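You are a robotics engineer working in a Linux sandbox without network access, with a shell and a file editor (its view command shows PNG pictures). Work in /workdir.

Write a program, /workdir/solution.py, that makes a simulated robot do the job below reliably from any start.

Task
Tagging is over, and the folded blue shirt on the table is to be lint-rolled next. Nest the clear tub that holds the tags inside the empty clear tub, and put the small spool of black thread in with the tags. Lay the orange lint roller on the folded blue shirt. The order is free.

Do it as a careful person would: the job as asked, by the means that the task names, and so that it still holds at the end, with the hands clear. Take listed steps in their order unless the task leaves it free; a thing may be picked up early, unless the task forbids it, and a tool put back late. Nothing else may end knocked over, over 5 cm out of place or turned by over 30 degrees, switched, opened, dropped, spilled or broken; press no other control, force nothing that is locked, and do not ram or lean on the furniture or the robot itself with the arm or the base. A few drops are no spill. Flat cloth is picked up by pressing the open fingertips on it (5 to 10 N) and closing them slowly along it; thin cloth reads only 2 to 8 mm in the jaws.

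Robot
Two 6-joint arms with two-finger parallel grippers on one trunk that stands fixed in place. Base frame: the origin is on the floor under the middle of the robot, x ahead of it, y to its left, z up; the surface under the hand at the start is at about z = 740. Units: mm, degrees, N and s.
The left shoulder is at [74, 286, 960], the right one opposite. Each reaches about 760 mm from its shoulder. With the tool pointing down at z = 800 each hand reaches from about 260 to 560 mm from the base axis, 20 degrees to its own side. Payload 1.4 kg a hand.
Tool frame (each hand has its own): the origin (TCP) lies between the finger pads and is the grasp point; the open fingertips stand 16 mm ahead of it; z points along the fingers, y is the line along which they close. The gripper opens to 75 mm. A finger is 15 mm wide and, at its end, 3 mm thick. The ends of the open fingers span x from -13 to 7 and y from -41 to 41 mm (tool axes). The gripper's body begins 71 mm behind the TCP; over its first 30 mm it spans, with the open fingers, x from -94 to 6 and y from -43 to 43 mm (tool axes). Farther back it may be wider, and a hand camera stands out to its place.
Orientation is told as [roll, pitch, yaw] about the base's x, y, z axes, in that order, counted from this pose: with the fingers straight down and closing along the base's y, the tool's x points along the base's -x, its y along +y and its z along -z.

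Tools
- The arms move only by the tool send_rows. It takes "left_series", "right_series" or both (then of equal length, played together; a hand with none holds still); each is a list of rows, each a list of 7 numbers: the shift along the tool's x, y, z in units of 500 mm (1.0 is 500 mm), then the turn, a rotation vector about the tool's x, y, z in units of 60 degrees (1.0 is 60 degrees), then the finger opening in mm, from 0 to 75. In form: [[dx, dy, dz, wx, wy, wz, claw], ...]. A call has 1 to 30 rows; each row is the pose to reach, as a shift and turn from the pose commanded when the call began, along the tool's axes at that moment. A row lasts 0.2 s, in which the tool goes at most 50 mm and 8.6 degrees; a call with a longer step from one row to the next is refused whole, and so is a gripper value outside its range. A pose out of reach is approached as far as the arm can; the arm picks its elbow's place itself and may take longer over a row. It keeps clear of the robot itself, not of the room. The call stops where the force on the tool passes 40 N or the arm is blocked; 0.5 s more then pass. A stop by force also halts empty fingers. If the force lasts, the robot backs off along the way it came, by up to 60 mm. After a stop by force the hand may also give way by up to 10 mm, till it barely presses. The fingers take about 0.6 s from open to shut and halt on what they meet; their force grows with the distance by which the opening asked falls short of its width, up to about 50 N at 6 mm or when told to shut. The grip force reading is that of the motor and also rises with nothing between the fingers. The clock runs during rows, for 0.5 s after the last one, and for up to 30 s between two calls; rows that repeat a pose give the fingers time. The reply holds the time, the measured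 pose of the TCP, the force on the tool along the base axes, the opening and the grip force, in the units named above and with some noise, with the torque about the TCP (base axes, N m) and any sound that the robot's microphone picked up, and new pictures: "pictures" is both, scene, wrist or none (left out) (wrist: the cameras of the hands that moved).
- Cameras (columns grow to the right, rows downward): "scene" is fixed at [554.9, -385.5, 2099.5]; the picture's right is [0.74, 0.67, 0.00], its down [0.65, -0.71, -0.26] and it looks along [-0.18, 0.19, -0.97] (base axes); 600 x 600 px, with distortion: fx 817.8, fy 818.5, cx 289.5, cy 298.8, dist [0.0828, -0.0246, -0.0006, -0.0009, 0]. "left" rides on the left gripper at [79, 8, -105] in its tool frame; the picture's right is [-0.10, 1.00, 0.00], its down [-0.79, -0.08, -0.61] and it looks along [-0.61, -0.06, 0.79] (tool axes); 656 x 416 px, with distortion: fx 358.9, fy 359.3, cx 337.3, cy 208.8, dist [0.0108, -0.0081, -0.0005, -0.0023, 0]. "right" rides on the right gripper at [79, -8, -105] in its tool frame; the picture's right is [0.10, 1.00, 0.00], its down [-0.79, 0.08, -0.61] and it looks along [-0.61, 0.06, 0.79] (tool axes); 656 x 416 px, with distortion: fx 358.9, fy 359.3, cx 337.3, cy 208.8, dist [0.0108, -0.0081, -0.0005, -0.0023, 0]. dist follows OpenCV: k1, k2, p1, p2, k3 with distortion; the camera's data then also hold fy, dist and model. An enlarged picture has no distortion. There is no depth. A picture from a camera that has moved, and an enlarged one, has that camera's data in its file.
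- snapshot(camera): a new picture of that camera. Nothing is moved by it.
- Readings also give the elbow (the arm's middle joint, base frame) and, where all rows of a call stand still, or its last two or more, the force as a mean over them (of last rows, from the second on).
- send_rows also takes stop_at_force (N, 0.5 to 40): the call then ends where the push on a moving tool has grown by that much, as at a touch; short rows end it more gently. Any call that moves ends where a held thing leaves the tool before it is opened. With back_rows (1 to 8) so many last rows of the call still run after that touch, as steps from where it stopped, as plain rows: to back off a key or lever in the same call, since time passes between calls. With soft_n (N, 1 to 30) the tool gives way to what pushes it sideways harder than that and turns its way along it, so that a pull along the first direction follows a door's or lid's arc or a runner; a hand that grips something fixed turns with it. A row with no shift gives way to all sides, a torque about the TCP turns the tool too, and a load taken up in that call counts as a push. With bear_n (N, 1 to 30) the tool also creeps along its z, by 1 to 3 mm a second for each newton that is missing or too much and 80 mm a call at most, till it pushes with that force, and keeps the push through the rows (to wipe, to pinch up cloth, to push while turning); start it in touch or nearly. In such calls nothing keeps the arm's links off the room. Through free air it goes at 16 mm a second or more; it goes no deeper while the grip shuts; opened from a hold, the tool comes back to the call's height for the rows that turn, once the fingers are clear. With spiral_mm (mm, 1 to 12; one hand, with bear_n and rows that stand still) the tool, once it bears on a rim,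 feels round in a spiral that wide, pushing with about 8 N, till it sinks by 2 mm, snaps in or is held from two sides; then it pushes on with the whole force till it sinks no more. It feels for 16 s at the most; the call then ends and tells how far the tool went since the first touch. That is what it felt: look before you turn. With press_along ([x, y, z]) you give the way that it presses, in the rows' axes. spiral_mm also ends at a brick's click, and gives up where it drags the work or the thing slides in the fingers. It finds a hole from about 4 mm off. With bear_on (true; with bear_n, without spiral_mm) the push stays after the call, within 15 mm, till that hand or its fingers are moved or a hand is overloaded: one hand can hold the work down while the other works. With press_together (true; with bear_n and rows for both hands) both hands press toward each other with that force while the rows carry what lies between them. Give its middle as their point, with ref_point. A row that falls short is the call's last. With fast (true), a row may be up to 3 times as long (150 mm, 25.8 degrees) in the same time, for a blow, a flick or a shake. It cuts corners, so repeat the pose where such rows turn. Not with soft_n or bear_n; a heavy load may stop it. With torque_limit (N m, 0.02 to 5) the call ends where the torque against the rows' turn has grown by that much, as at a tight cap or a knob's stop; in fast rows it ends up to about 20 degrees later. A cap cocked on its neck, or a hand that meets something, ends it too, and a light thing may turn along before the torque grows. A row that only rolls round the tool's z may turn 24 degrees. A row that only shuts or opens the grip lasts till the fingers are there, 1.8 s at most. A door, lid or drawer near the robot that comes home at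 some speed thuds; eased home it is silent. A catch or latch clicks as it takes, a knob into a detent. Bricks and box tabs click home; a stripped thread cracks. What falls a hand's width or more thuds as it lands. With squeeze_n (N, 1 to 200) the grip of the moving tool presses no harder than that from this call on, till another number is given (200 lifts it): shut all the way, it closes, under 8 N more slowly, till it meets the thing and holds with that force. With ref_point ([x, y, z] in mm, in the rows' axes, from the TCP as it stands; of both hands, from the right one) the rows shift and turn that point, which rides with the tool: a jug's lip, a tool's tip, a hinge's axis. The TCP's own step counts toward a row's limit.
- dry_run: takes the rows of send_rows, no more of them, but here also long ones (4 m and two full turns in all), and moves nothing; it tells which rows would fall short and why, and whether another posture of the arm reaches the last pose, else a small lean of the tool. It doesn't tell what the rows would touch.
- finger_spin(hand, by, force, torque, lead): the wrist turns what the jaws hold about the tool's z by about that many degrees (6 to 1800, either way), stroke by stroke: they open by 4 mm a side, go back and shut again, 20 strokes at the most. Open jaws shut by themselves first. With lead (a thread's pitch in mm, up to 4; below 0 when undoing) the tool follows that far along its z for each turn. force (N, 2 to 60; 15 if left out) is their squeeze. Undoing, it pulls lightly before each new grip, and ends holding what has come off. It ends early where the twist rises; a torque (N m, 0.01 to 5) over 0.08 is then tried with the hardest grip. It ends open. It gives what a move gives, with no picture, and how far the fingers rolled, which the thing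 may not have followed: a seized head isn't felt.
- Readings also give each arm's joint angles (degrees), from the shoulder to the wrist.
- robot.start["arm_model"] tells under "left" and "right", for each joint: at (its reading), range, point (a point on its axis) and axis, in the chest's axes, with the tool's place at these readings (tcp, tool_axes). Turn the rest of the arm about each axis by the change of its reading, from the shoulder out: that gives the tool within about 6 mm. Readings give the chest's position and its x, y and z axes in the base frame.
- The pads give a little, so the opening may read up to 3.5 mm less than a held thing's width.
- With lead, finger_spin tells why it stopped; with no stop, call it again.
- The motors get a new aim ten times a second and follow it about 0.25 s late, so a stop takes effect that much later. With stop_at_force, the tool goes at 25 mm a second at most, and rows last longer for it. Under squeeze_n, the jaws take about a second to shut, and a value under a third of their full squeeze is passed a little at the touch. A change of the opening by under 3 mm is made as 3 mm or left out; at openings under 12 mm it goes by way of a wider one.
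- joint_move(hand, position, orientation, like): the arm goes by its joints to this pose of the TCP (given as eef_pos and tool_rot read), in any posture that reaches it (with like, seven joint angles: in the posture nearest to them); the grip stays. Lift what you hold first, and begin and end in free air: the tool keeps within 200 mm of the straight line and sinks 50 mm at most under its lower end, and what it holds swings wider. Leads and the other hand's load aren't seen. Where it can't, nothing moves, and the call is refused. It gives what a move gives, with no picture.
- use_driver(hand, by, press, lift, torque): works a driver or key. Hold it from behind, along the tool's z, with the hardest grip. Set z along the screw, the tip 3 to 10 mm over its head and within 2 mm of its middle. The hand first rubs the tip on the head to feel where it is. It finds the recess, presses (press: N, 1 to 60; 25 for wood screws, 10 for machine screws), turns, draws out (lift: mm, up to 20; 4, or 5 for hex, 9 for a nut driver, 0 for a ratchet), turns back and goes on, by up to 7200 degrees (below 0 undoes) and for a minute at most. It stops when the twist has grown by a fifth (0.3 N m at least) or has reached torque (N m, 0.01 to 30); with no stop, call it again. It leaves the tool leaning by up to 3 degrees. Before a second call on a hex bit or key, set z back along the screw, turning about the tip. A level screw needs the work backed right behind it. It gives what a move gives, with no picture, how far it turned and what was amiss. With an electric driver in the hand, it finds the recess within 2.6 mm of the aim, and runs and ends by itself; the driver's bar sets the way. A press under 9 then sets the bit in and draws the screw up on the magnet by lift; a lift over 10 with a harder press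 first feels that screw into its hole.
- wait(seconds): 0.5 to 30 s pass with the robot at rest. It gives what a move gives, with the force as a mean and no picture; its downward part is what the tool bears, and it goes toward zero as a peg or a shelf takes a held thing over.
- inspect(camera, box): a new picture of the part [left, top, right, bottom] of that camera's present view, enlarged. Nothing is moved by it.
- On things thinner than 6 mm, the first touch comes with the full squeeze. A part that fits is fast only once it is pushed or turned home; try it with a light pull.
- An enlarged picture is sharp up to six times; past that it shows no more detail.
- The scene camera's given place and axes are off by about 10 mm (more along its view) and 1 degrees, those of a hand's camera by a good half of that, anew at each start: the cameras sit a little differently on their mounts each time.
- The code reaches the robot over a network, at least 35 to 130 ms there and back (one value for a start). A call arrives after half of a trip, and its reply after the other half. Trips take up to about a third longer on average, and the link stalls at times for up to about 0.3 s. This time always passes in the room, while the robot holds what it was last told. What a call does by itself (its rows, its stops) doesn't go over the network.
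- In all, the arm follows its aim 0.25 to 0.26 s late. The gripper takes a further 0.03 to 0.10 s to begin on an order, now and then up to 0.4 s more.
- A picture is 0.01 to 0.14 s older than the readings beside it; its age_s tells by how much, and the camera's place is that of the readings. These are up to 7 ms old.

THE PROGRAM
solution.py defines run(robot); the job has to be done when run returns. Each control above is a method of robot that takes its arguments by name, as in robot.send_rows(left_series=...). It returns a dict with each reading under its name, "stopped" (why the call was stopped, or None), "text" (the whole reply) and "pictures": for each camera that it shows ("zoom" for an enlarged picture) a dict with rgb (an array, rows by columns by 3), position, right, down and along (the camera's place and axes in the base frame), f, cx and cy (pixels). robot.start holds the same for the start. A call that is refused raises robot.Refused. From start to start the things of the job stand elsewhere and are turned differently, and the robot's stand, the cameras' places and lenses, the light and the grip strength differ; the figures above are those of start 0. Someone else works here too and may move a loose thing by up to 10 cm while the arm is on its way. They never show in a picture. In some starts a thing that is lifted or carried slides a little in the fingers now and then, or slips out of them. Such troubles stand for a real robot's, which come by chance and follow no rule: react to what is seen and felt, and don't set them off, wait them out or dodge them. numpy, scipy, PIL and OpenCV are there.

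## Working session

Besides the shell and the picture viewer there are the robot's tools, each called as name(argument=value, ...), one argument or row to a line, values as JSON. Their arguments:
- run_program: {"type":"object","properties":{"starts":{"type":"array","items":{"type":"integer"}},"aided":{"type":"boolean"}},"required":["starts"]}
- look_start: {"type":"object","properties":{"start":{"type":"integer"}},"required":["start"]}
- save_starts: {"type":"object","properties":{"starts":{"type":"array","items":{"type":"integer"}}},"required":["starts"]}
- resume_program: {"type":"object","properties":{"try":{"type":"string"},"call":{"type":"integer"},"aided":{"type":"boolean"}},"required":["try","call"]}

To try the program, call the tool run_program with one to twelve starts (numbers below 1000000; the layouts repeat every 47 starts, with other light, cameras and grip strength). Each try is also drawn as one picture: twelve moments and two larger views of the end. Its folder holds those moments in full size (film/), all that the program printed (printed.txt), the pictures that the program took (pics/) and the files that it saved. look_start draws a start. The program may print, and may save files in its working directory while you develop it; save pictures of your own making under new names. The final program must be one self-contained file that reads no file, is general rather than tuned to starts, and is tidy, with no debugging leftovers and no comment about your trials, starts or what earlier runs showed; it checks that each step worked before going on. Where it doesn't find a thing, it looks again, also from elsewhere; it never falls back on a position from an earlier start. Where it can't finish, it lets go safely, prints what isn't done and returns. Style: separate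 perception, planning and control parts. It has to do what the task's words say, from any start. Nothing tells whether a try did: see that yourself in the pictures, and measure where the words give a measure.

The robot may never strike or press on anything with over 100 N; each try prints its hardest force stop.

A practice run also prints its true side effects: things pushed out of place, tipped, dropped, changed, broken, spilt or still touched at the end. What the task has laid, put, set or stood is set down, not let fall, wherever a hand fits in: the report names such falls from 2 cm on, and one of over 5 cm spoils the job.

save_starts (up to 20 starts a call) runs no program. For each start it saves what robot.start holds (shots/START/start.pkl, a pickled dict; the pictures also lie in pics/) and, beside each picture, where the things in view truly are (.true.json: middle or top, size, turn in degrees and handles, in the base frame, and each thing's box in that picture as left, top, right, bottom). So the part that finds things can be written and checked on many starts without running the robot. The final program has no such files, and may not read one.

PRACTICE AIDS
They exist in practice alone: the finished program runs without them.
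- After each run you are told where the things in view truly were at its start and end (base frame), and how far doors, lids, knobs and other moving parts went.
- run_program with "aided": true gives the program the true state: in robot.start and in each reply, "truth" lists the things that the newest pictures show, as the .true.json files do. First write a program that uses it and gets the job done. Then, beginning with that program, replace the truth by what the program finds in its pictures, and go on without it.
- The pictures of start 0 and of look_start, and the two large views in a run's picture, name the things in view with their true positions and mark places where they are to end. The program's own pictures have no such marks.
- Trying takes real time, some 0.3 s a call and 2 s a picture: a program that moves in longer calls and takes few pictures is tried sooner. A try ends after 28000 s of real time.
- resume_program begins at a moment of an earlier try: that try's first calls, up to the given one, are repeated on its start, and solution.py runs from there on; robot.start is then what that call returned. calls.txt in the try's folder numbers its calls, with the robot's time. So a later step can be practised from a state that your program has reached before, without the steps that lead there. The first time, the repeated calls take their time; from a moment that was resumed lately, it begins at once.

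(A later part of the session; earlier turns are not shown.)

View /workdir/view/a.png

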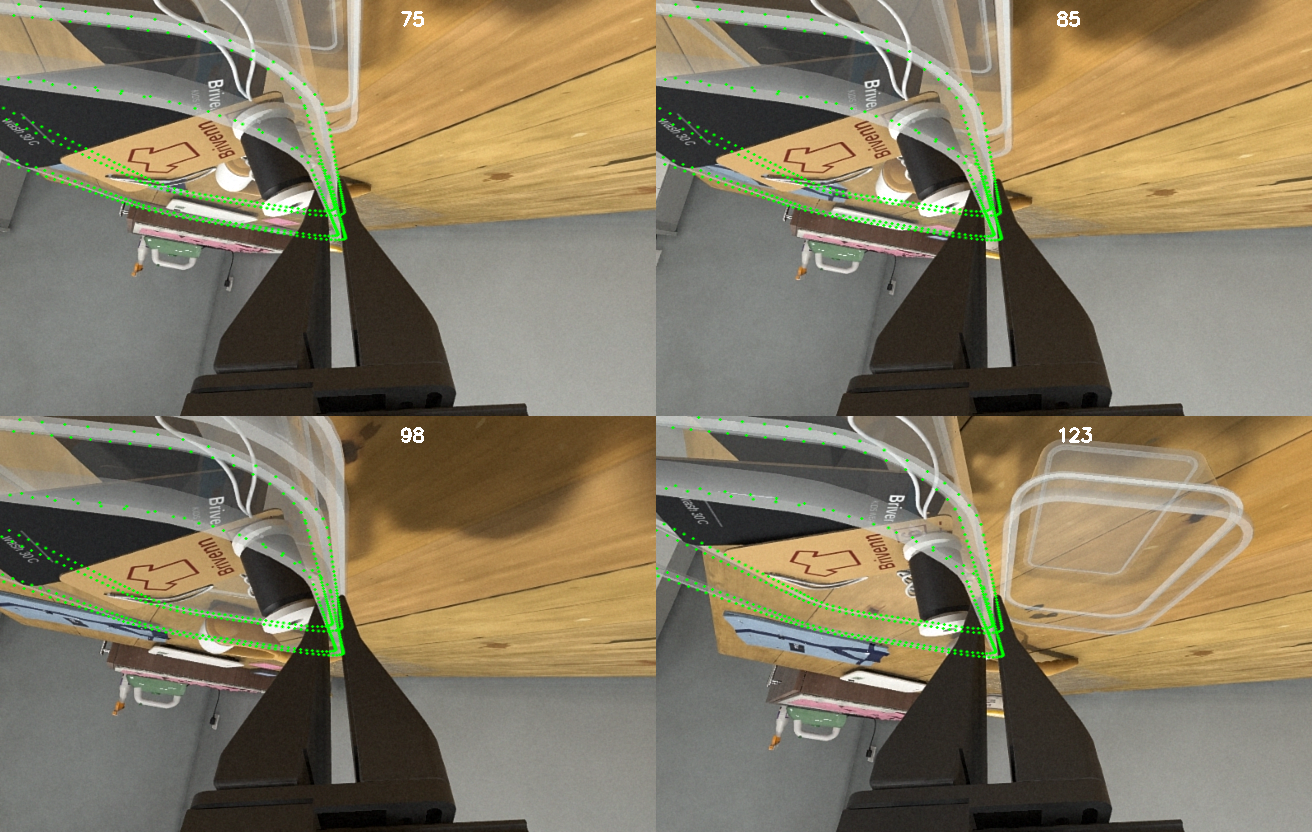

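```bash
cd /workdir; ls; ls parts; wc -l parts/*; sed -n '/^class Nesting/,/^class Laying/p' parts/70_job.py
```

```text
__pycache__
build.sh
dev
parts
parts_013
pics
runs
shots
solution.py
start0
view
00_head.py
10_camera.py
20_map.py
25_fit.py
28_hand.py
30_things.py
35_layout.py
40_kin.py
50_plan.py
60_arm.py
70_job.py
   134 parts/00_head.py
   150 parts/10_camera.py
   175 parts/20_map.py
   149 parts/25_fit.py
    73 parts/28_hand.py
   516 parts/30_things.py
   195 parts/35_layout.py
   196 parts/40_kin.py
   354 parts/50_plan.py
   158 parts/60_arm.py
   513 parts/70_job.py
  2613 total
class Nesting(Move):
    """A tub is large enough for its slant in the fingers to matter, and may catch on the other's rim.

    Once the two have touched, the empty tub may cling to the load; if it is gone from its place, both are put there.
    """

    def __init__(self, job, step, thing):
        super().__init__(job, step, thing)
        self.scouts = set()
        self.touched = self.clings = False

    def _choose(self):
        """Each arm first looks at the goal with its hand empty, to learn its own error there."""
        super()._choose()
        if not self.relay and self.arm not in self.scouts and gap_between(self.start, self.plan.goal)[0] > 100.0:
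            self.scouts.add(self.arm)
            if attempt(self._hover, self.plan.goal):
                view = self._look()
                if self.arm.is_calibrated():
                    self._is_in_place([view], self.step.target)
                self._choose()

    def _take(self):
        super()._take()
        self.touched = clearance(transform(self.start, BODIES[self.thing]), self._planner().target) < 5.0

    def _views_of_target(self, tool, view):
        return itertools.islice(super()._views_of_target(tool, view), 2 if self.touched else None)

    def _note_unseen(self, name):
        self.clings = self.touched
        if not self.clings:
            super()._note_unseen(name)

    def _measure_load(self, view):
        """Mends the grasp by what the view shows of the tub; tells whether it shows it well."""
        if is_near(self.grasp.tool, self.plan.grasp.tool, 4.5, 3.0):
            self.grasp = self.plan.grasp
        fit = Tub.fit_held(view, self._load(), self.arm.pose())
        change = inverse(self.plan.grasp.tool) @ inverse(fit.pose) @ self.arm.pose()  # dev
        note("held", change[:3, 3], np.degrees(turn_vector(change[:3, :3])), fit.share, fit.in_view)
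        if shows_well := fit.share > 0.5:
            self.grasp = Grasp(inverse(fit.pose) @ self.arm.pose(), self.grasp.width)
        return shows_well

    def _check_lift(self):
        """A tub that has swung far in the fingers at once is put back before it falls."""
        if not is_near(self.grasp.tool, self.plan.grasp.tool, 20.0, 18.0):
            self.grasp = self.plan.grasp
            super()._set_down(self.start)
            raise Trouble(f"the {self.thing} hangs badly in the fingers")

    def _is_seated(self, goal):
        note("seated", step_between(goal, self._load())[:3], np.degrees(tilt_of(self._load())))
        return self._load()[2, 3] < goal[2, 3] + 4.5 and tilt_of(self._load()) < rad(5.0)

    def _set_down(self, goal):
        tries_left = 3
        while not (self.relay or self.clings):
            if not tries_left:
                raise Trouble(f"the {self.thing} doesn't go into its seat")
            tries_left -= 1
            self._look_at_load()
            self._lower_to(goal)
            if (self._measure_load(self._look()) or not tries_left) and self._is_seated(goal):
                self.holding = False
                return
            self.arm.follow([raised(self.arm.pose(), 45.0)], 12.0)
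            self._check_grip()
            self.touched = True
            goal = self._carry(self._look_at_load())
        super()._set_down(goal)


class Laying(Move):
```

```bash
cd /workdir; cat parts/30_things.py
```

```text
# ======================================================================================
# Perception: the things of the job
# ======================================================================================

def cylinder_edges(radius, low, high, eye, spacing, pale_inside=True, rims="outline"):
    """The outline of a cylinder about z as seen from `eye`, or its side lines with the rims that face the eye."""
    sign = 1.0 if pale_inside else -1.0
    bearing, spread = np.arctan2(eye[1], eye[0]), np.arccos(min(radius / max(np.hypot(*eye[:2]), 1e-6), 1.0))
    parts = []
    for angle in (bearing - spread, bearing + spread) if spread > 0 and high - low > 2 * spacing else ():
        outward = np.array([np.cos(angle), np.sin(angle), 0.0])
        parts.append(line_edges(radius * outward + np.outer([low + 1, high - 1], UP), -sign * outward, spacing))
    angles = np.linspace(0, 2 * np.pi, int(2 * np.pi * radius / spacing), endpoint=False)
    outward = np.stack([np.cos(angles), np.sin(angles), 0 * angles], axis=1)
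    side_shows = np.abs(wrap(angles - bearing)) < spread
    for z, facing in ((low, -1.0), (high, 1.0)):
        cap_shows = facing * (eye[2] - z) > 0
        keep = {"outline": side_shows != cap_shows, "facing": side_shows, "none": side_shows & False}[rims]
        inward = np.where(side_shows[:, None], -facing * UP, -outward)
        parts.append(Edges((radius * outward + z * UP)[keep], np.cross(UP, outward)[keep], sign * inward[keep]))
    return Edges.join(parts)


def eye_in(pose, view):
    return transform(inverse(pose), view.pose[:3, 3])


def match_shape(layers, kernels, grid, half_size, yaws, count, spacing):
    """The places and turns at which kernels, given as functions of (x, y), best match the rendered layers."""
    cells = int(half_size / grid.step)
    x, y = np.meshgrid(*[np.arange(-cells, cells + 1) * grid.step] * 2)
    best, best_yaw = np.full(layers[0].shape, -np.inf, np.float32), np.zeros(layers[0].shape)
    for yaw in yaws:
        along, across = x * np.cos(yaw) + y * np.sin(yaw), y * np.cos(yaw) - x * np.sin(yaw)
        score = sum(cv2.filter2D(layer, -1, kernel(along, across).astype(np.float32), borderType=cv2.BORDER_CONSTANT)
                    for layer, kernel in zip(layers, kernels))
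        best_yaw[score > best] = yaw
        best = np.maximum(best, score)
    found = []
    for _ in range(count):
        cell = cv2.minMaxLoc(best)[3]
        found.append((*grid.place(cell), best_yaw[cell[::-1]]))
        cv2.circle(best, cell, int(spacing / grid.step), -1e9, -1)
    return found


def contrast(bright, dark):
    return bright / bright.sum() - dark / dark.sum()


def rounded_distance(x, y, half_x, half_y, radius):
    dx, dy = np.abs(x) - half_x + radius, np.abs(y) - half_y + radius
    return np.hypot(np.maximum(dx, 0), np.maximum(dy, 0)) + np.minimum(np.maximum(dx, dy), 0) - radius


def level_layer(view, image, grid, z, low, high):
    """The image on the level z, scaled so that `low` to `high` becomes 0 to 1."""
    scale = view.focal[0] / (view.pose[2, 3] - z)
    layer, seen = grid.render(view, blur(image, 0.35 * grid.step * scale), z)
    return (np.clip((layer - low) / (high - low), 0.0, 1.0) * seen).astype(np.float32)


def settle(view, image, shape, pose, shifts, turns, blur_mm, cap):
    """The pose near the given one whose edges the image bears out best."""
    edges = shape(pose)
    skip = max(1, len(edges.points) // 110)
    poses = poses_around(pose, shifts, turns)
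    blur_px = max(1.0, blur_mm * float(view.pixels_per_mm(pose[:3, 3])))
    return poses[np.argmax(edge_evidence(view, image, edges.part(np.s_[::skip]), poses, blur_px, cap))]


def changes(values, usable, lag):
    """The change along the last axis over `lag` samples, where both are usable."""
    return (values[..., lag:] - values[..., :-lag]) * (usable[..., lag:] & usable[..., :-lag])


def level_shifts(half, step):
    return lattice((half, step), (half, step), (0, 1))


def yaw_turns(half_degrees, step_degrees):
    return rad(lattice((0, 1), (0, 1), (half_degrees, step_degrees)))


class Tub:
    """Origin under the middle of the base; x across, y along the tub. Rings: half x, half y, corner radius, z."""

    FLANGE_OUT, FLANGE_IN = (62.5, 89.5, 30.9, 51.0), (58.1, 85.2, 26.2, 49.5)
    LEDGE_OUT, LEDGE_IN = (59.7, 86.8, 28.2, 36.6), (54.1, 81.2, 22.3, 35.0)
    BASE = (45.5, 72.5, 14.0, 1.0)
    HEIGHT, NESTED_RISE, TAGS_Z = 51.0, 16.0, 8.0
    PLAY = 0.15, 0.1, 0.15, 0.5, 0.5, 0.15      # how freely it shifts along and turns about the axes of the tool
    PROFILE = (0.0, 0.5, 4.0, 5.5, 9.0, 17.5), (0.0, 51.0, 51.0, 36.0, 35.0, 1.5)      # way in from the rim, height
    UNDERSIDE = np.vstack([rounded_outline(*ring, 110)[0]
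                           for ring in (*np.linspace(BASE, LEDGE_IN, 6), LEDGE_OUT, FLANGE_OUT)]) - UP
    RIM = (FLANGE_OUT, True), (FLANGE_IN, False), (LEDGE_OUT, True), (LEDGE_IN, False)     # and if paler inside
    EDGES = Edges.join([ring_edges(ring, 71, pale_inside) for ring, pale_inside in RIM])
    DENSE_EDGES = Edges.join([ring_edges(ring, 400, pale_inside) for ring, pale_inside in RIM])

    @staticmethod
    def shape(_):
        return Tub.EDGES

    @staticmethod
    def sight(eye, points):
        """For rays from the eye through the points: the layers of plastic on each, and whether it may meet the tags."""
        slope_x, slope_y = ((points[..., axis] - eye[..., axis]) / (points[..., 2] - eye[..., 2]) for axis in (0, 1))

        def inside(ring, z):
            x, y = eye[..., 0] + slope_x * (z - eye[..., 2]), eye[..., 1] + slope_y * (z - eye[..., 2])
            return 0.5 - 0.5 * np.tanh(rounded_distance(x, y, *ring[:3]) / 1.1)

        rings = (Tub.FLANGE_OUT, Tub.FLANGE_IN, Tub.LEDGE_OUT, Tub.LEDGE_IN, Tub.BASE)
        flange, mouth, ledge, throat, base = (inside(ring, ring[3]) for ring in rings)
        layers = flange - mouth + ledge - throat + 0.3 * np.maximum(np.maximum(mouth, throat), base)
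        return layers, np.maximum(base, inside(Tub.BASE, 24.0)) > 0.15

    @staticmethod
    def cuts(count):
        """Rows of points across the rim, from inside to outside."""
        rim, outward = rounded_outline(*Tub.FLANGE_OUT, count)
        return rim[:, None] + np.arange(-24.0, 20.1, 1.2)[:, None] * outward[:, None]

    @staticmethod
    def rim_agreement(view, image, poses, cuts, sights, lag):
        """How each cut across the rim of a tub at each pose bears out the sights along it, and whether it counts.

        What is compared is the change of whiteness over `lag` samples; a cut counts if it shows against the wood.
        """
        layers, tags = zip(*sights)
        pixels = view.project(placed(poses, cuts.reshape(-1, 3))).reshape(len(poses), *cuts.shape[:2], 2)
        usable, whiteness = view.sees(pixels) & (sum(tags) == 0), sample(image, pixels)
        seen, expected = (changes(values, usable, lag) for values in (whiteness, 1 - 0.5 ** sum(layers)))
        power = np.sum(expected ** 2, axis=-1)
        agreement = np.sum(seen * expected, axis=-1) / np.sqrt((np.sum(seen ** 2, axis=-1) + 0.02) * (power + 0.01))
        return agreement, (power > 0.3) & (whiteness[..., -1] < WOOD_WHITENESS)

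    @staticmethod
    def best_match(poses, agreement, counts):
        best = np.argmax(np.sum(np.maximum(agreement, 0.0) ** 2, axis=1))
        return Fit(poses[best], agreement[best, counts[best]].sum() / max(counts[best].sum(), 12), counts[best].mean())

    @staticmethod
    def match(view, pose, span, rises=(0.0,)):
        """The level pose near the given one at which tubs, stacked at these rises, best explain the picture."""
        image, cuts, fit = blur(view.whiteness(), 0.7), Tub.cuts(48), Fit(pose)
        for shifts, turns, lag in ((level_shifts(span, 2.5), yaw_turns(2, 2), 4),
                                   (level_shifts(3.0, 1.0), yaw_turns(3, 1), 3),
                                   (level_shifts(1.0, 0.5), yaw_turns(0.5, 0.5), 3)):
            poses, eye = poses_around(fit.pose, shifts, turns), eye_in(fit.pose, view)
            sights = [Tub.sight(eye - rise * UP, cuts - rise * UP) for rise in rises]
            fit = Tub.best_match(poses, *Tub.rim_agreement(view, image, poses, cuts, sights, lag))
        return fit

    @staticmethod
    def rested(uppers, lowers):
        """Each upper tub, raised or sunk till it just touches the table or the lower tub."""
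        x, y, z = np.moveaxis(placed(np.linalg.inv(lowers) @ uppers, Tub.UNDERSIDE), -1, 0)
        tops = np.interp(-rounded_distance(x, y, *Tub.FLANGE_OUT[:3]), *Tub.PROFILE)
        poses = uppers.copy()
        poses[:, 2, 3] += (tops - z).max(axis=1)
        return poses

    @staticmethod
    def pair_sights(view, uppers, lowers, cuts):
        """For the upper and then the lower tubs: their poses, and the sights of both along their cuts."""
        for poses in (uppers, lowers):
            upper, (layers, _) = (
                Tub.sight(placed(frames, view.pose[None, :3, 3])[:, None].astype(np.float32),
                          placed(frames @ poses, cuts.reshape(-1, 3)).reshape(-1, *cuts.shape).astype(np.float32))
                for frames in np.linalg.inv([uppers, lowers]))
            yield poses, (upper, (layers, False))

    @staticmethod
    def pair_misfit(view, image, uppers, lowers):
        """How badly pairs of tubs explain the whiteness; each tub is credited only with its own part of it."""
        cuts, total = Tub.cuts(24), 0.0
        for index, (poses, sights) in enumerate(Tub.pair_sights(view, uppers, lowers, cuts)):
            pixels = view.project(placed(poses, cuts.reshape(-1, 3))).reshape(len(poses), *cuts.shape[:2], 2)
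            usable, layers = view.sees(pixels) & ~sights[0][1], sights[0][0] + sights[1][0]
            whiteness = 1 - 0.5 ** layers
            profiles = sample(image, pixels) / 0.7, whiteness, whiteness * sights[index][0] / (layers + 0.01)
            seen, expected, own = (changes(values, usable, 4) for values in profiles)
            total += np.sum(own * (expected - 2 * np.clip(seen, -0.7, 0.7)), axis=2).mean(axis=1)
        return total

    @staticmethod
    def fit_pair(view, guesses, lower, span):
        """Fits two tubs at once: one on the table near `lower`, and one with tags resting at any slant near a guess."""
        image, rim = blur(view.whiteness(), 0.7), flat_pose(0.0, 0.0, 0.0, Tub.HEIGHT)

        def pairs(steps, guess):
            uppers, lowers = (stepped(np.tile(pose @ rim, (steps.shape[1], 1, 1)), step.T) @ inverse(rim)
                              for pose, step in ((guess, steps[:6]), (lower, ON_TABLE @ steps[6:])))
            uppers = Tub.rested(uppers, lowers)
            uppers[:, 2, 3] += steps[2]
            return uppers, lowers

        def search(guess, seed):
            found = differential_evolution(lambda steps: Tub.pair_misfit(view, image, *pairs(steps, guess)),
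                                           np.stack([-spans, spans], axis=1), strategy="randtobest1bin", maxiter=200,
                                           tol=0.003, mutation=(0.4, 0.9), recombination=0.9, seed=seed, polish=False,
                                           updating="deferred", vectorized=True)
            return found.fun, pairs(found.x[:, None], guess)

        spans = np.array([span, span, 4.0, *rad([0.8, 0.8, 0.6]) * span, 0.45 * span, 0.45 * span, rad(0.3) * span])
        best = min((search(guess, seed) for guess in guesses for seed in range(2)), key=lambda found: found[0])[1]
        return [Tub.best_match(poses, *Tub.rim_agreement(view, image, poses, Tub.cuts(48), sights, 3))
                for poses, sights in Tub.pair_sights(view, *best, Tub.cuts(48))]

    @staticmethod
    def is_askew(pose):
        return tilt_of(pose) > rad(0.1)

    @staticmethod
    def fit_held(view, pose, tool):
        """Fits a tub that hangs in the fingers, where it may have swung about the pinch and slid a little."""
        image, pinch = view.blueness(), drawn_back(tool, -10.0)
        in_pinch, step = inverse(pinch) @ pose, np.zeros(6)
        for offsets, blur_px in ((lattice((6, 2), (0, 1), (6, 2), (27, 1.5), (18, 1.5), (0, 1)), 3.0),
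                                 (lattice((1, 1), (1, 1), (1, 1), (1, 0.5), (1, 0.5), (2, 1)), 2.0)):
            edges = evenly_seen(view, Tub.DENSE_EDGES.moved(in_pinch), pinch @ stepped(np.eye(4), step), 150)
            steps = step + np.hstack([offsets[:, :3], rad(offsets[:, 3:])])
            poses = pinch @ stepped(np.tile(np.eye(4), (len(steps), 1, 1)), steps)
            slides, swings = np.linalg.norm(steps.reshape(-1, 2, 3), axis=2).T
            doubts = 0.06 * np.tanh((slides / 5.5) ** 2) + 0.1 * np.tanh(swings / rad(8))
            best = np.argmax(edge_evidence(view, image, edges, poses, blur_px, 0.12) - doubts)
            step = steps[best]
        freedom = np.kron(np.eye(2), tool[:3, :3]) * Tub.PLAY
        fit = fit_edges(view, blur(image, 0.7), lambda _: edges, poses[best], freedom, (2.0, 1.5, 1.5))
        return Fit(fit.pose @ in_pinch, fit.share, fit.in_view)

    @staticmethod
    def fit(view, pose, span):
        """Fits a tub that stands on the table or, if the pose is that high, in the other tub."""
        return Tub.match(view, pose, span, (0.0, -Tub.NESTED_RISE) if pose[2, 3] > TABLE_Z + 8.0 else (0.0,))

    @staticmethod
    def seeming_height(view, pose):
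        """The height at which a single tub near this pose stands by its size in the picture, or None."""
        rough = Tub.match(view, pose, 12.0)
        if rough.share < 0.5 or rough.in_view < 0.35:
            return None
        sight = view.pose[:3, 3] - raised(rough.pose, Tub.HEIGHT)[:3, 3]
        fits = [Tub.match(view, shifted(rough.pose, rise * sight / sight[2]), 2.5) for rise in np.arange(-48, 49, 6.0)]
        best = max(fits, key=lambda fit: fit.share)
        exact = fit_edges(view, blur(view.whiteness(), 0.7), Tub.shape, best.pose, UPRIGHT, (2.0, 1.5, 1.5))
        note("height", best.pose[:3, 3], best.share, best.in_view, exact.pose[2, 3], exact.share)
        return exact.pose[2, 3] if best.share > 0.88 else None

    @staticmethod
    def places(view, grid):
        """The likeliest poses of tubs on the table."""
        def band(outer, inner):
            def kernel(x, y):
                off = np.abs(rounded_distance(x, y, *((np.array(outer) + inner)[:3] / 2)))
                return contrast(np.exp(-(off / 2.5) ** 2), np.exp(-(off / 8.0) ** 2))
            return kernel

        layers = [level_layer(view, view.whiteness(), grid, TABLE_Z + z, -0.75, -0.15) for z in (50.0, 36.0)]
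        kernels = [band(Tub.FLANGE_OUT, Tub.FLANGE_IN), band(Tub.LEDGE_OUT, Tub.LEDGE_IN)]
        places = match_shape(layers, kernels, grid, 115, rad(np.arange(0, 180, 4.0)), 5, 60)
        return [flat_pose(*place) for place in places]

    @staticmethod
    def dark_share(view, pose):
        """How much of the tub's floor is covered by black tags."""
        pixels = view.project(transform(pose, lattice((36, 2), (62, 2), (0, 1)) + Tub.TAGS_Z * UP))
        colours = sample(view.log_rgb, pixels)[view.sees(pixels)]
        return float(np.mean((colours[:, 0] < 4.45) & (colours[:, 2] - colours[:, 0] > -0.2))) if len(colours) else 0.0

    @staticmethod
    def body():
        return np.vstack([rounded_outline(*ring, 36)[0] for ring in (Tub.FLANGE_OUT, Tub.LEDGE_OUT, Tub.BASE)])


class Spool:
    """Origin in its middle; z along its axis."""

    RADIUS, HALF, FLANGE, THREAD, HOLE = 14.0, 21.2, 4.5, 12.4, 3.4

    @staticmethod
    def standing(x, y, floor=TABLE_Z):
        return flat_pose(x, y, 0.0, floor + Spool.HALF)

    @staticmethod
    def lying(x, y, yaw, floor=TABLE_Z):
        return flat_pose(x, y, yaw, floor + Spool.RADIUS) @ make_pose(turn([0.0, np.pi / 2, 0.0]))

    @staticmethod
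    def stands(pose):
        return abs(pose[2, 2]) > 0.7

    @staticmethod
    def edges(view, pose):
        eye, inner = eye_in(pose, view), Spool.HALF - Spool.FLANGE
        parts = [cylinder_edges(Spool.RADIUS, low, high, eye, 1.8)
                 for low, high in ((inner, Spool.HALF), (-Spool.HALF, -inner))]
        parts.append(cylinder_edges(Spool.THREAD, -inner, inner, eye, 2.5, False, "none"))
        if abs(unit(eye)[2]) > 0.5:
            parts.append(ring_edges((Spool.HOLE,) * 3 + (np.sign(eye[2]) * Spool.HALF,), 14, False))
        edges = Edges.join(parts)
        return edges.part(Spool.shows(edges.points, eye))

    @staticmethod
    def shows(points, eye):
        """Which of these points on the spool it doesn't hide itself."""
        sight = points[:, None] + np.arange(1.0, 60.0, 0.7)[:, None] * unit(eye - points)[:, None]
        radial, axial = np.hypot(sight[..., 0], sight[..., 1]), np.abs(sight[..., 2])
        widths = np.where(axial > Spool.HALF - Spool.FLANGE, Spool.RADIUS - 0.1, Spool.THREAD - 0.3)
        return ~((axial < Spool.HALF - 0.1) & (radial < widths)).any(axis=1)

    @staticmethod
    def colour_share(view, pose):
        """How much of the flanges is an even white in the picture, and how much of the thread is far darker."""
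        def paleness(rings, facing):
            points, outward = (np.vstack(parts) for parts in zip(*(rounded_outline(r, r, r, z, 24) for r, z in rings)))
            pixels = view.project(transform(pose, points))
            faces_eye = np.sum(facing(points, outward) * unit(eye - points), axis=1) > 0.35
            return sample(image, pixels)[faces_eye & Spool.shows(points, eye) & view.sees(pixels)]

        image, eye, ends = view.paleness(), eye_in(pose, view), np.array([-1.0, 1.0])
        faces = paleness(itertools.product((6.5, 9.0, 11.5), ends * Spool.HALF), lambda points, _: np.sign(points) * UP)
        rims = paleness(itertools.product([Spool.RADIUS], ends * (Spool.HALF - 2.5)), lambda _, outward: outward)
        thread = paleness(itertools.product([Spool.THREAD], np.linspace(-13.0, 13.0, 5)), lambda _, outward: outward)
        white = np.concatenate([faces, rims])
        if len(white) < 10:
            return 0.0
        level = np.percentile(white, 80)
        return min(np.mean(white > level - 0.3), np.mean(thread < level - 0.6) if len(thread) > 12 else 1.0)

    @staticmethod
    def fit(view, pose, span):
        def shape(at):
            return Spool.edges(view, at)

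        image = view.paleness()
        turns = yaw_turns(0, 1) if Spool.stands(pose) else yaw_turns(12, 4)
        pose = settle(view, image, shape, pose, level_shifts(span, 1.0), turns, 0.8, 0.4)
        return fit_edges(view, blur(image, 0.7), shape, pose, ON_TABLE, (2.0, 1.5, 1.5, 1.0), 0.12)

    @staticmethod
    def search(view, grid):
        """Fits of standing and lying spools on the table, each rated by both its edges and its colours."""
        def top(x, y):
            r = np.hypot(x, y)
            return contrast((r > 5) & (r < 12.5), (r > 15.5) & (r < 20)) + 0.5 * contrast((r > 5) & (r < 8), r < 3)

        def thread(x, y):
            return contrast((np.abs(x) < 17) & (np.abs(y) < 10), rounded_distance(x, y, 28, 22, 6) < 0)

        def flanges(x, y):
            return contrast((np.abs(np.abs(x) - 21) < 3) & (np.abs(y) < 12), rounded_distance(x, y, 30, 22, 6) < 0)

        pale = level_layer(view, view.paleness(), grid, TABLE_Z + 2 * Spool.HALF, 4.0, 5.3)
        poses = [Spool.standing(x, y) for x, y, _ in match_shape([pale], [top], grid, 22, [0.0], 8, 25)]
        layers = [level_layer(view, image, grid, TABLE_Z + Spool.RADIUS, *span)
                  for image, span in ((view.redness(), (4.7, 4.0)), (view.paleness(), (4.5, 5.2)))]
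        places = match_shape(layers, [thread, flanges], grid, 38, rad(np.arange(0, 180, 15.0)), 6, 30)
        poses += [Spool.lying(*place) for place in places]
        fits = [Spool.fit(view, pose, 6.0) for pose in poses]
        for fit in fits:
            fit.share += 0.4 * (Spool.colour_share(view, fit.pose) - 0.6)
        return fits

    @staticmethod
    def body():
        return np.vstack([rounded_outline(*[Spool.RADIUS] * 3, z, 10)[0] for z in (-Spool.HALF, 0.0, Spool.HALF)])


class Roller:
    """As it lies: origin on the table under the middle of the roll; x toward the handle."""

    RADIUS, HALF_ROLL, NECK, MIDDLE = 23.5, 51.5, 81.0, 85.0
    ARCH = np.array([[0, 23.5], [71, 35.0], [84, 37.0], [100, 36.0], [120, 32.0], [140, 25.0], [160, 16.5], [185, 7.0]])
    HANDLE = np.array([[84, 14.5], [90, 12.4], [98, 11.9], [118, 13.2], [146, 14.8], [172, 13.0], [186, 9.5], [192, 4]])
    FORK = np.array([[0, 56.5], [21, 56.5], [34, 55.5], [42, 53.5], [49, 50.5], [55, 46], [60, 40], [68, 25], [71, 8]])
    FEET = np.array([[0.0, -HALF_ROLL, 0.0], [0.0, HALF_ROLL, 0.0], [185.0, 0.0, 0.0]])
    ROLL = make_pose(turn([np.pi / 2, 0.0, 0.0]), (0.0, 0.0, RADIUS))

    @staticmethod
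    def on_axis(x, y):
        return np.stack(np.broadcast_arrays(x, y, np.interp(x, *Roller.ARCH.T)), axis=-1)

    @staticmethod
    def roll_edges(view, pose):
        eye = eye_in(pose @ Roller.ROLL, view)
        edges = cylinder_edges(Roller.RADIUS, -Roller.HALF_ROLL, Roller.HALF_ROLL, eye, 2.0, rims="facing")
        return edges.moved(Roller.ROLL)

    @staticmethod
    def outline_evidence(view, pose, line, lift, unseen):
        """How clearly the colour changes along a line (x, y) of the frame and its mirror image."""
        edges = Edges.join([line_edges(Roller.on_axis(line[:, 0], side * line[:, 1]) + lift * UP, [1.0, side, 0.0], 2.0)
                            for side in (-1, 1)])
        scale = float(view.pixels_per_mm(pose[:3, 3]))
        pixels, normals = project_edges(view, edges, pose)
        cuts = pixels[:, None] + normals[:, None] * scale * np.arange(-4, 4.1)[:, None]
        colours, visible = sample(blur(view.log_rgb, 0.5 * scale), cuts), view.sees(pixels)
        step = np.linalg.norm(colours[:, 2:] - colours[:, :-2], axis=-1).max(axis=1)
        return float(np.minimum(step[visible], 0.3).mean()) if visible.mean() > 0.3 else unseen

    @staticmethod
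    def handle_evidence(view, pose):
        return Roller.outline_evidence(view, pose, Roller.HANDLE, 0.0, 0.08)

    @staticmethod
    def frame_shows(view, pose):
        """Whether handle and fork are where the pose has them; for a close view that misses the roll."""
        fork_evidence = Roller.outline_evidence(view, pose, Roller.FORK[3:], 9.0, 0.3)
        return min(Roller.handle_evidence(view, pose), fork_evidence) > 0.22

    @staticmethod
    def fit(view, pose, span):
        def shape(at):
            return Roller.roll_edges(view, at)

        image = view.paleness()
        pose = settle(view, image, shape, pose, level_shifts(span, 1.5), yaw_turns(6, 2), 1.2, 0.3)
        return fit_edges(view, blur(image, 0.7), shape, pose, ON_TABLE, (3.0, 2.5, 2.0, 1.5), 0.08)

    @staticmethod
    def search(view, grid):
        def roll(x, y):
            return contrast((np.abs(x) < 20) & (np.abs(y) < 48), rounded_distance(x, y, 36, 62, 8) < 0)

        pale = level_layer(view, view.paleness(), grid, TABLE_Z + Roller.RADIUS + 6, 4.6, 5.3)
        fits = []
        for place in match_shape([pale], [roll], grid, 72, rad(np.arange(0, 180, 7.5)), 5, 40):
            fit = Roller.fit(view, flat_pose(*place), 9.0)
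            both_ways = fit.pose, fit.pose @ flat_pose(0, 0, np.pi, 0)
            fit.pose = max(both_ways, key=lambda at: Roller.handle_evidence(view, at))
            fits.append(fit)
        return fits

    @staticmethod
    def body():
        roll = np.vstack([rounded_outline(*[Roller.RADIUS] * 3, z, 10)[0] for z in np.linspace(-59, 59, 7)])
        frame = [Roller.on_axis(line[:, 0], side * line[:, 1]) + lift * UP
                 for line in (Roller.HANDLE, Roller.FORK) for side in (-1, 1) for lift in (0.0, 10.0)]
        return np.vstack([transform(Roller.ROLL, roll)] + frame)


class Platform:
    """The dark slab that bears the robot's arms, in the base frame. It overhangs the table just higher than a tub."""

    MIDDLE, HALF, BOTTOM, TOP = np.array([41.5, 0.0]), np.array([120.5, 433.0]), 795.0, 860.0

    @staticmethod
    def edges(view, base):
        eye, parts = eye_in(base, view), []
        corners = Platform.MIDDLE + Platform.HALF * [[1, -1], [1, 1], [-1, 1], [-1, -1]]
        for start, end in zip(corners, np.roll(corners, -1, axis=0)):
            outward = np.cross(unit([*(end - start), 0.0]), UP)
            z = Platform.BOTTOM if (eye[:2] - start) @ outward[:2] > 0 else Platform.TOP
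            parts.append(line_edges(np.array([[*start, z], [*end, z]]), outward, 6.0))
        return Edges.join(parts)

    @staticmethod
    def search(view):
        """The robot's base frame as the slab's outline shows it, or None."""
        def shape(at):
            return Platform.edges(view, at)

        def ends(at):
            edges = shape(at)
            return edges.part(np.abs(edges.paler[:, 1]) > 0.5)

        image = blur(view.lightness(), 0.7)
        base = settle(view, image, shape, np.eye(4), lattice((66, 2), (0, 1), (0, 1)), yaw_turns(3, 0.25), 2.0, 0.3)
        base = settle(view, image, ends, base, lattice((0, 1), (70, 1), (0, 1)), yaw_turns(0, 1), 2.0, 0.3)
        fit = fit_edges(view, image, shape, base, ON_TABLE, (4.0, 3.0, 2.0, 2.0), 0.1)
        ends_found = find_edges(view, image, ends(fit.pose), fit.pose, 5.0, 0.1)[-1].sum()
        note("platform", fit.pose[:2, 3], np.degrees(yaw_of(fit.pose)), fit.share, fit.in_view, ends_found)
        return fit.pose if fit.share > 0.3 and ends_found > 12 else None


@dataclass
class Shirt:
    outline: np.ndarray

    TOP = TABLE_Z + 4.0

    def depth_of(self, points):
        """How far inside the outline each point lies."""
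        outline = self.outline.astype(np.float32)
        return np.array([cv2.pointPolygonTest(outline, (float(x), float(y)), True) for x, y in points[:, :2]])

    def middle(self):
        moments = cv2.moments(self.outline.astype(np.float32))
        return np.array([moments["m10"], moments["m01"]]) / moments["m00"]

    @staticmethod
    def search(view, grid, roller):
        """The large blue patch with dark trim that has the most table round it; the roller may lie across it."""
        cover = np.zeros_like(view.blocked)
        if roller is not None:
            fill_hull(view, cover, transform(roller, Roller.body()))
        layers, seen = grid.render(view, np.dstack([blur(view.log_rgb, 1.5), wood_mask(view), cover]), Shirt.TOP)
        white, green = layers[..., 2] - layers[..., 0], layers[..., 1] - layers[..., 0]
        covered = layers[..., 4] > 0.5
        blue = (seen & ~covered & (white > 0.11) & (green < 0.24)).astype(np.uint8)
        blue = cv2.morphologyEx(blue, cv2.MORPH_OPEN, disc(2))
        count, labels = cv2.connectedComponents(cv2.morphologyEx(blue | covered, cv2.MORPH_CLOSE, disc(14 / grid.step)))
        best, best_wood = None, 0.3
        for cells in filter(len, (np.argwhere((labels == label) & (blue > 0)) for label in range(1, count))):
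            hull = cv2.convexHull(cells[:, ::-1].astype(np.int32))
            if not 25000 < cv2.contourArea(hull) * grid.step ** 2 < 80000:
                continue
            patch = cv2.fillConvexPoly(np.zeros_like(blue), hull, 1)
            around = cv2.dilate(patch, disc(16 / grid.step)) > patch
            wood = float(np.mean(layers[..., 3][around & seen] > 0.5))
            if wood > best_wood and np.mean(white[patch > 0] > 0.38) > 0.03:
                best, best_wood = Shirt(grid.place(hull[:, 0])), wood
        return best
```

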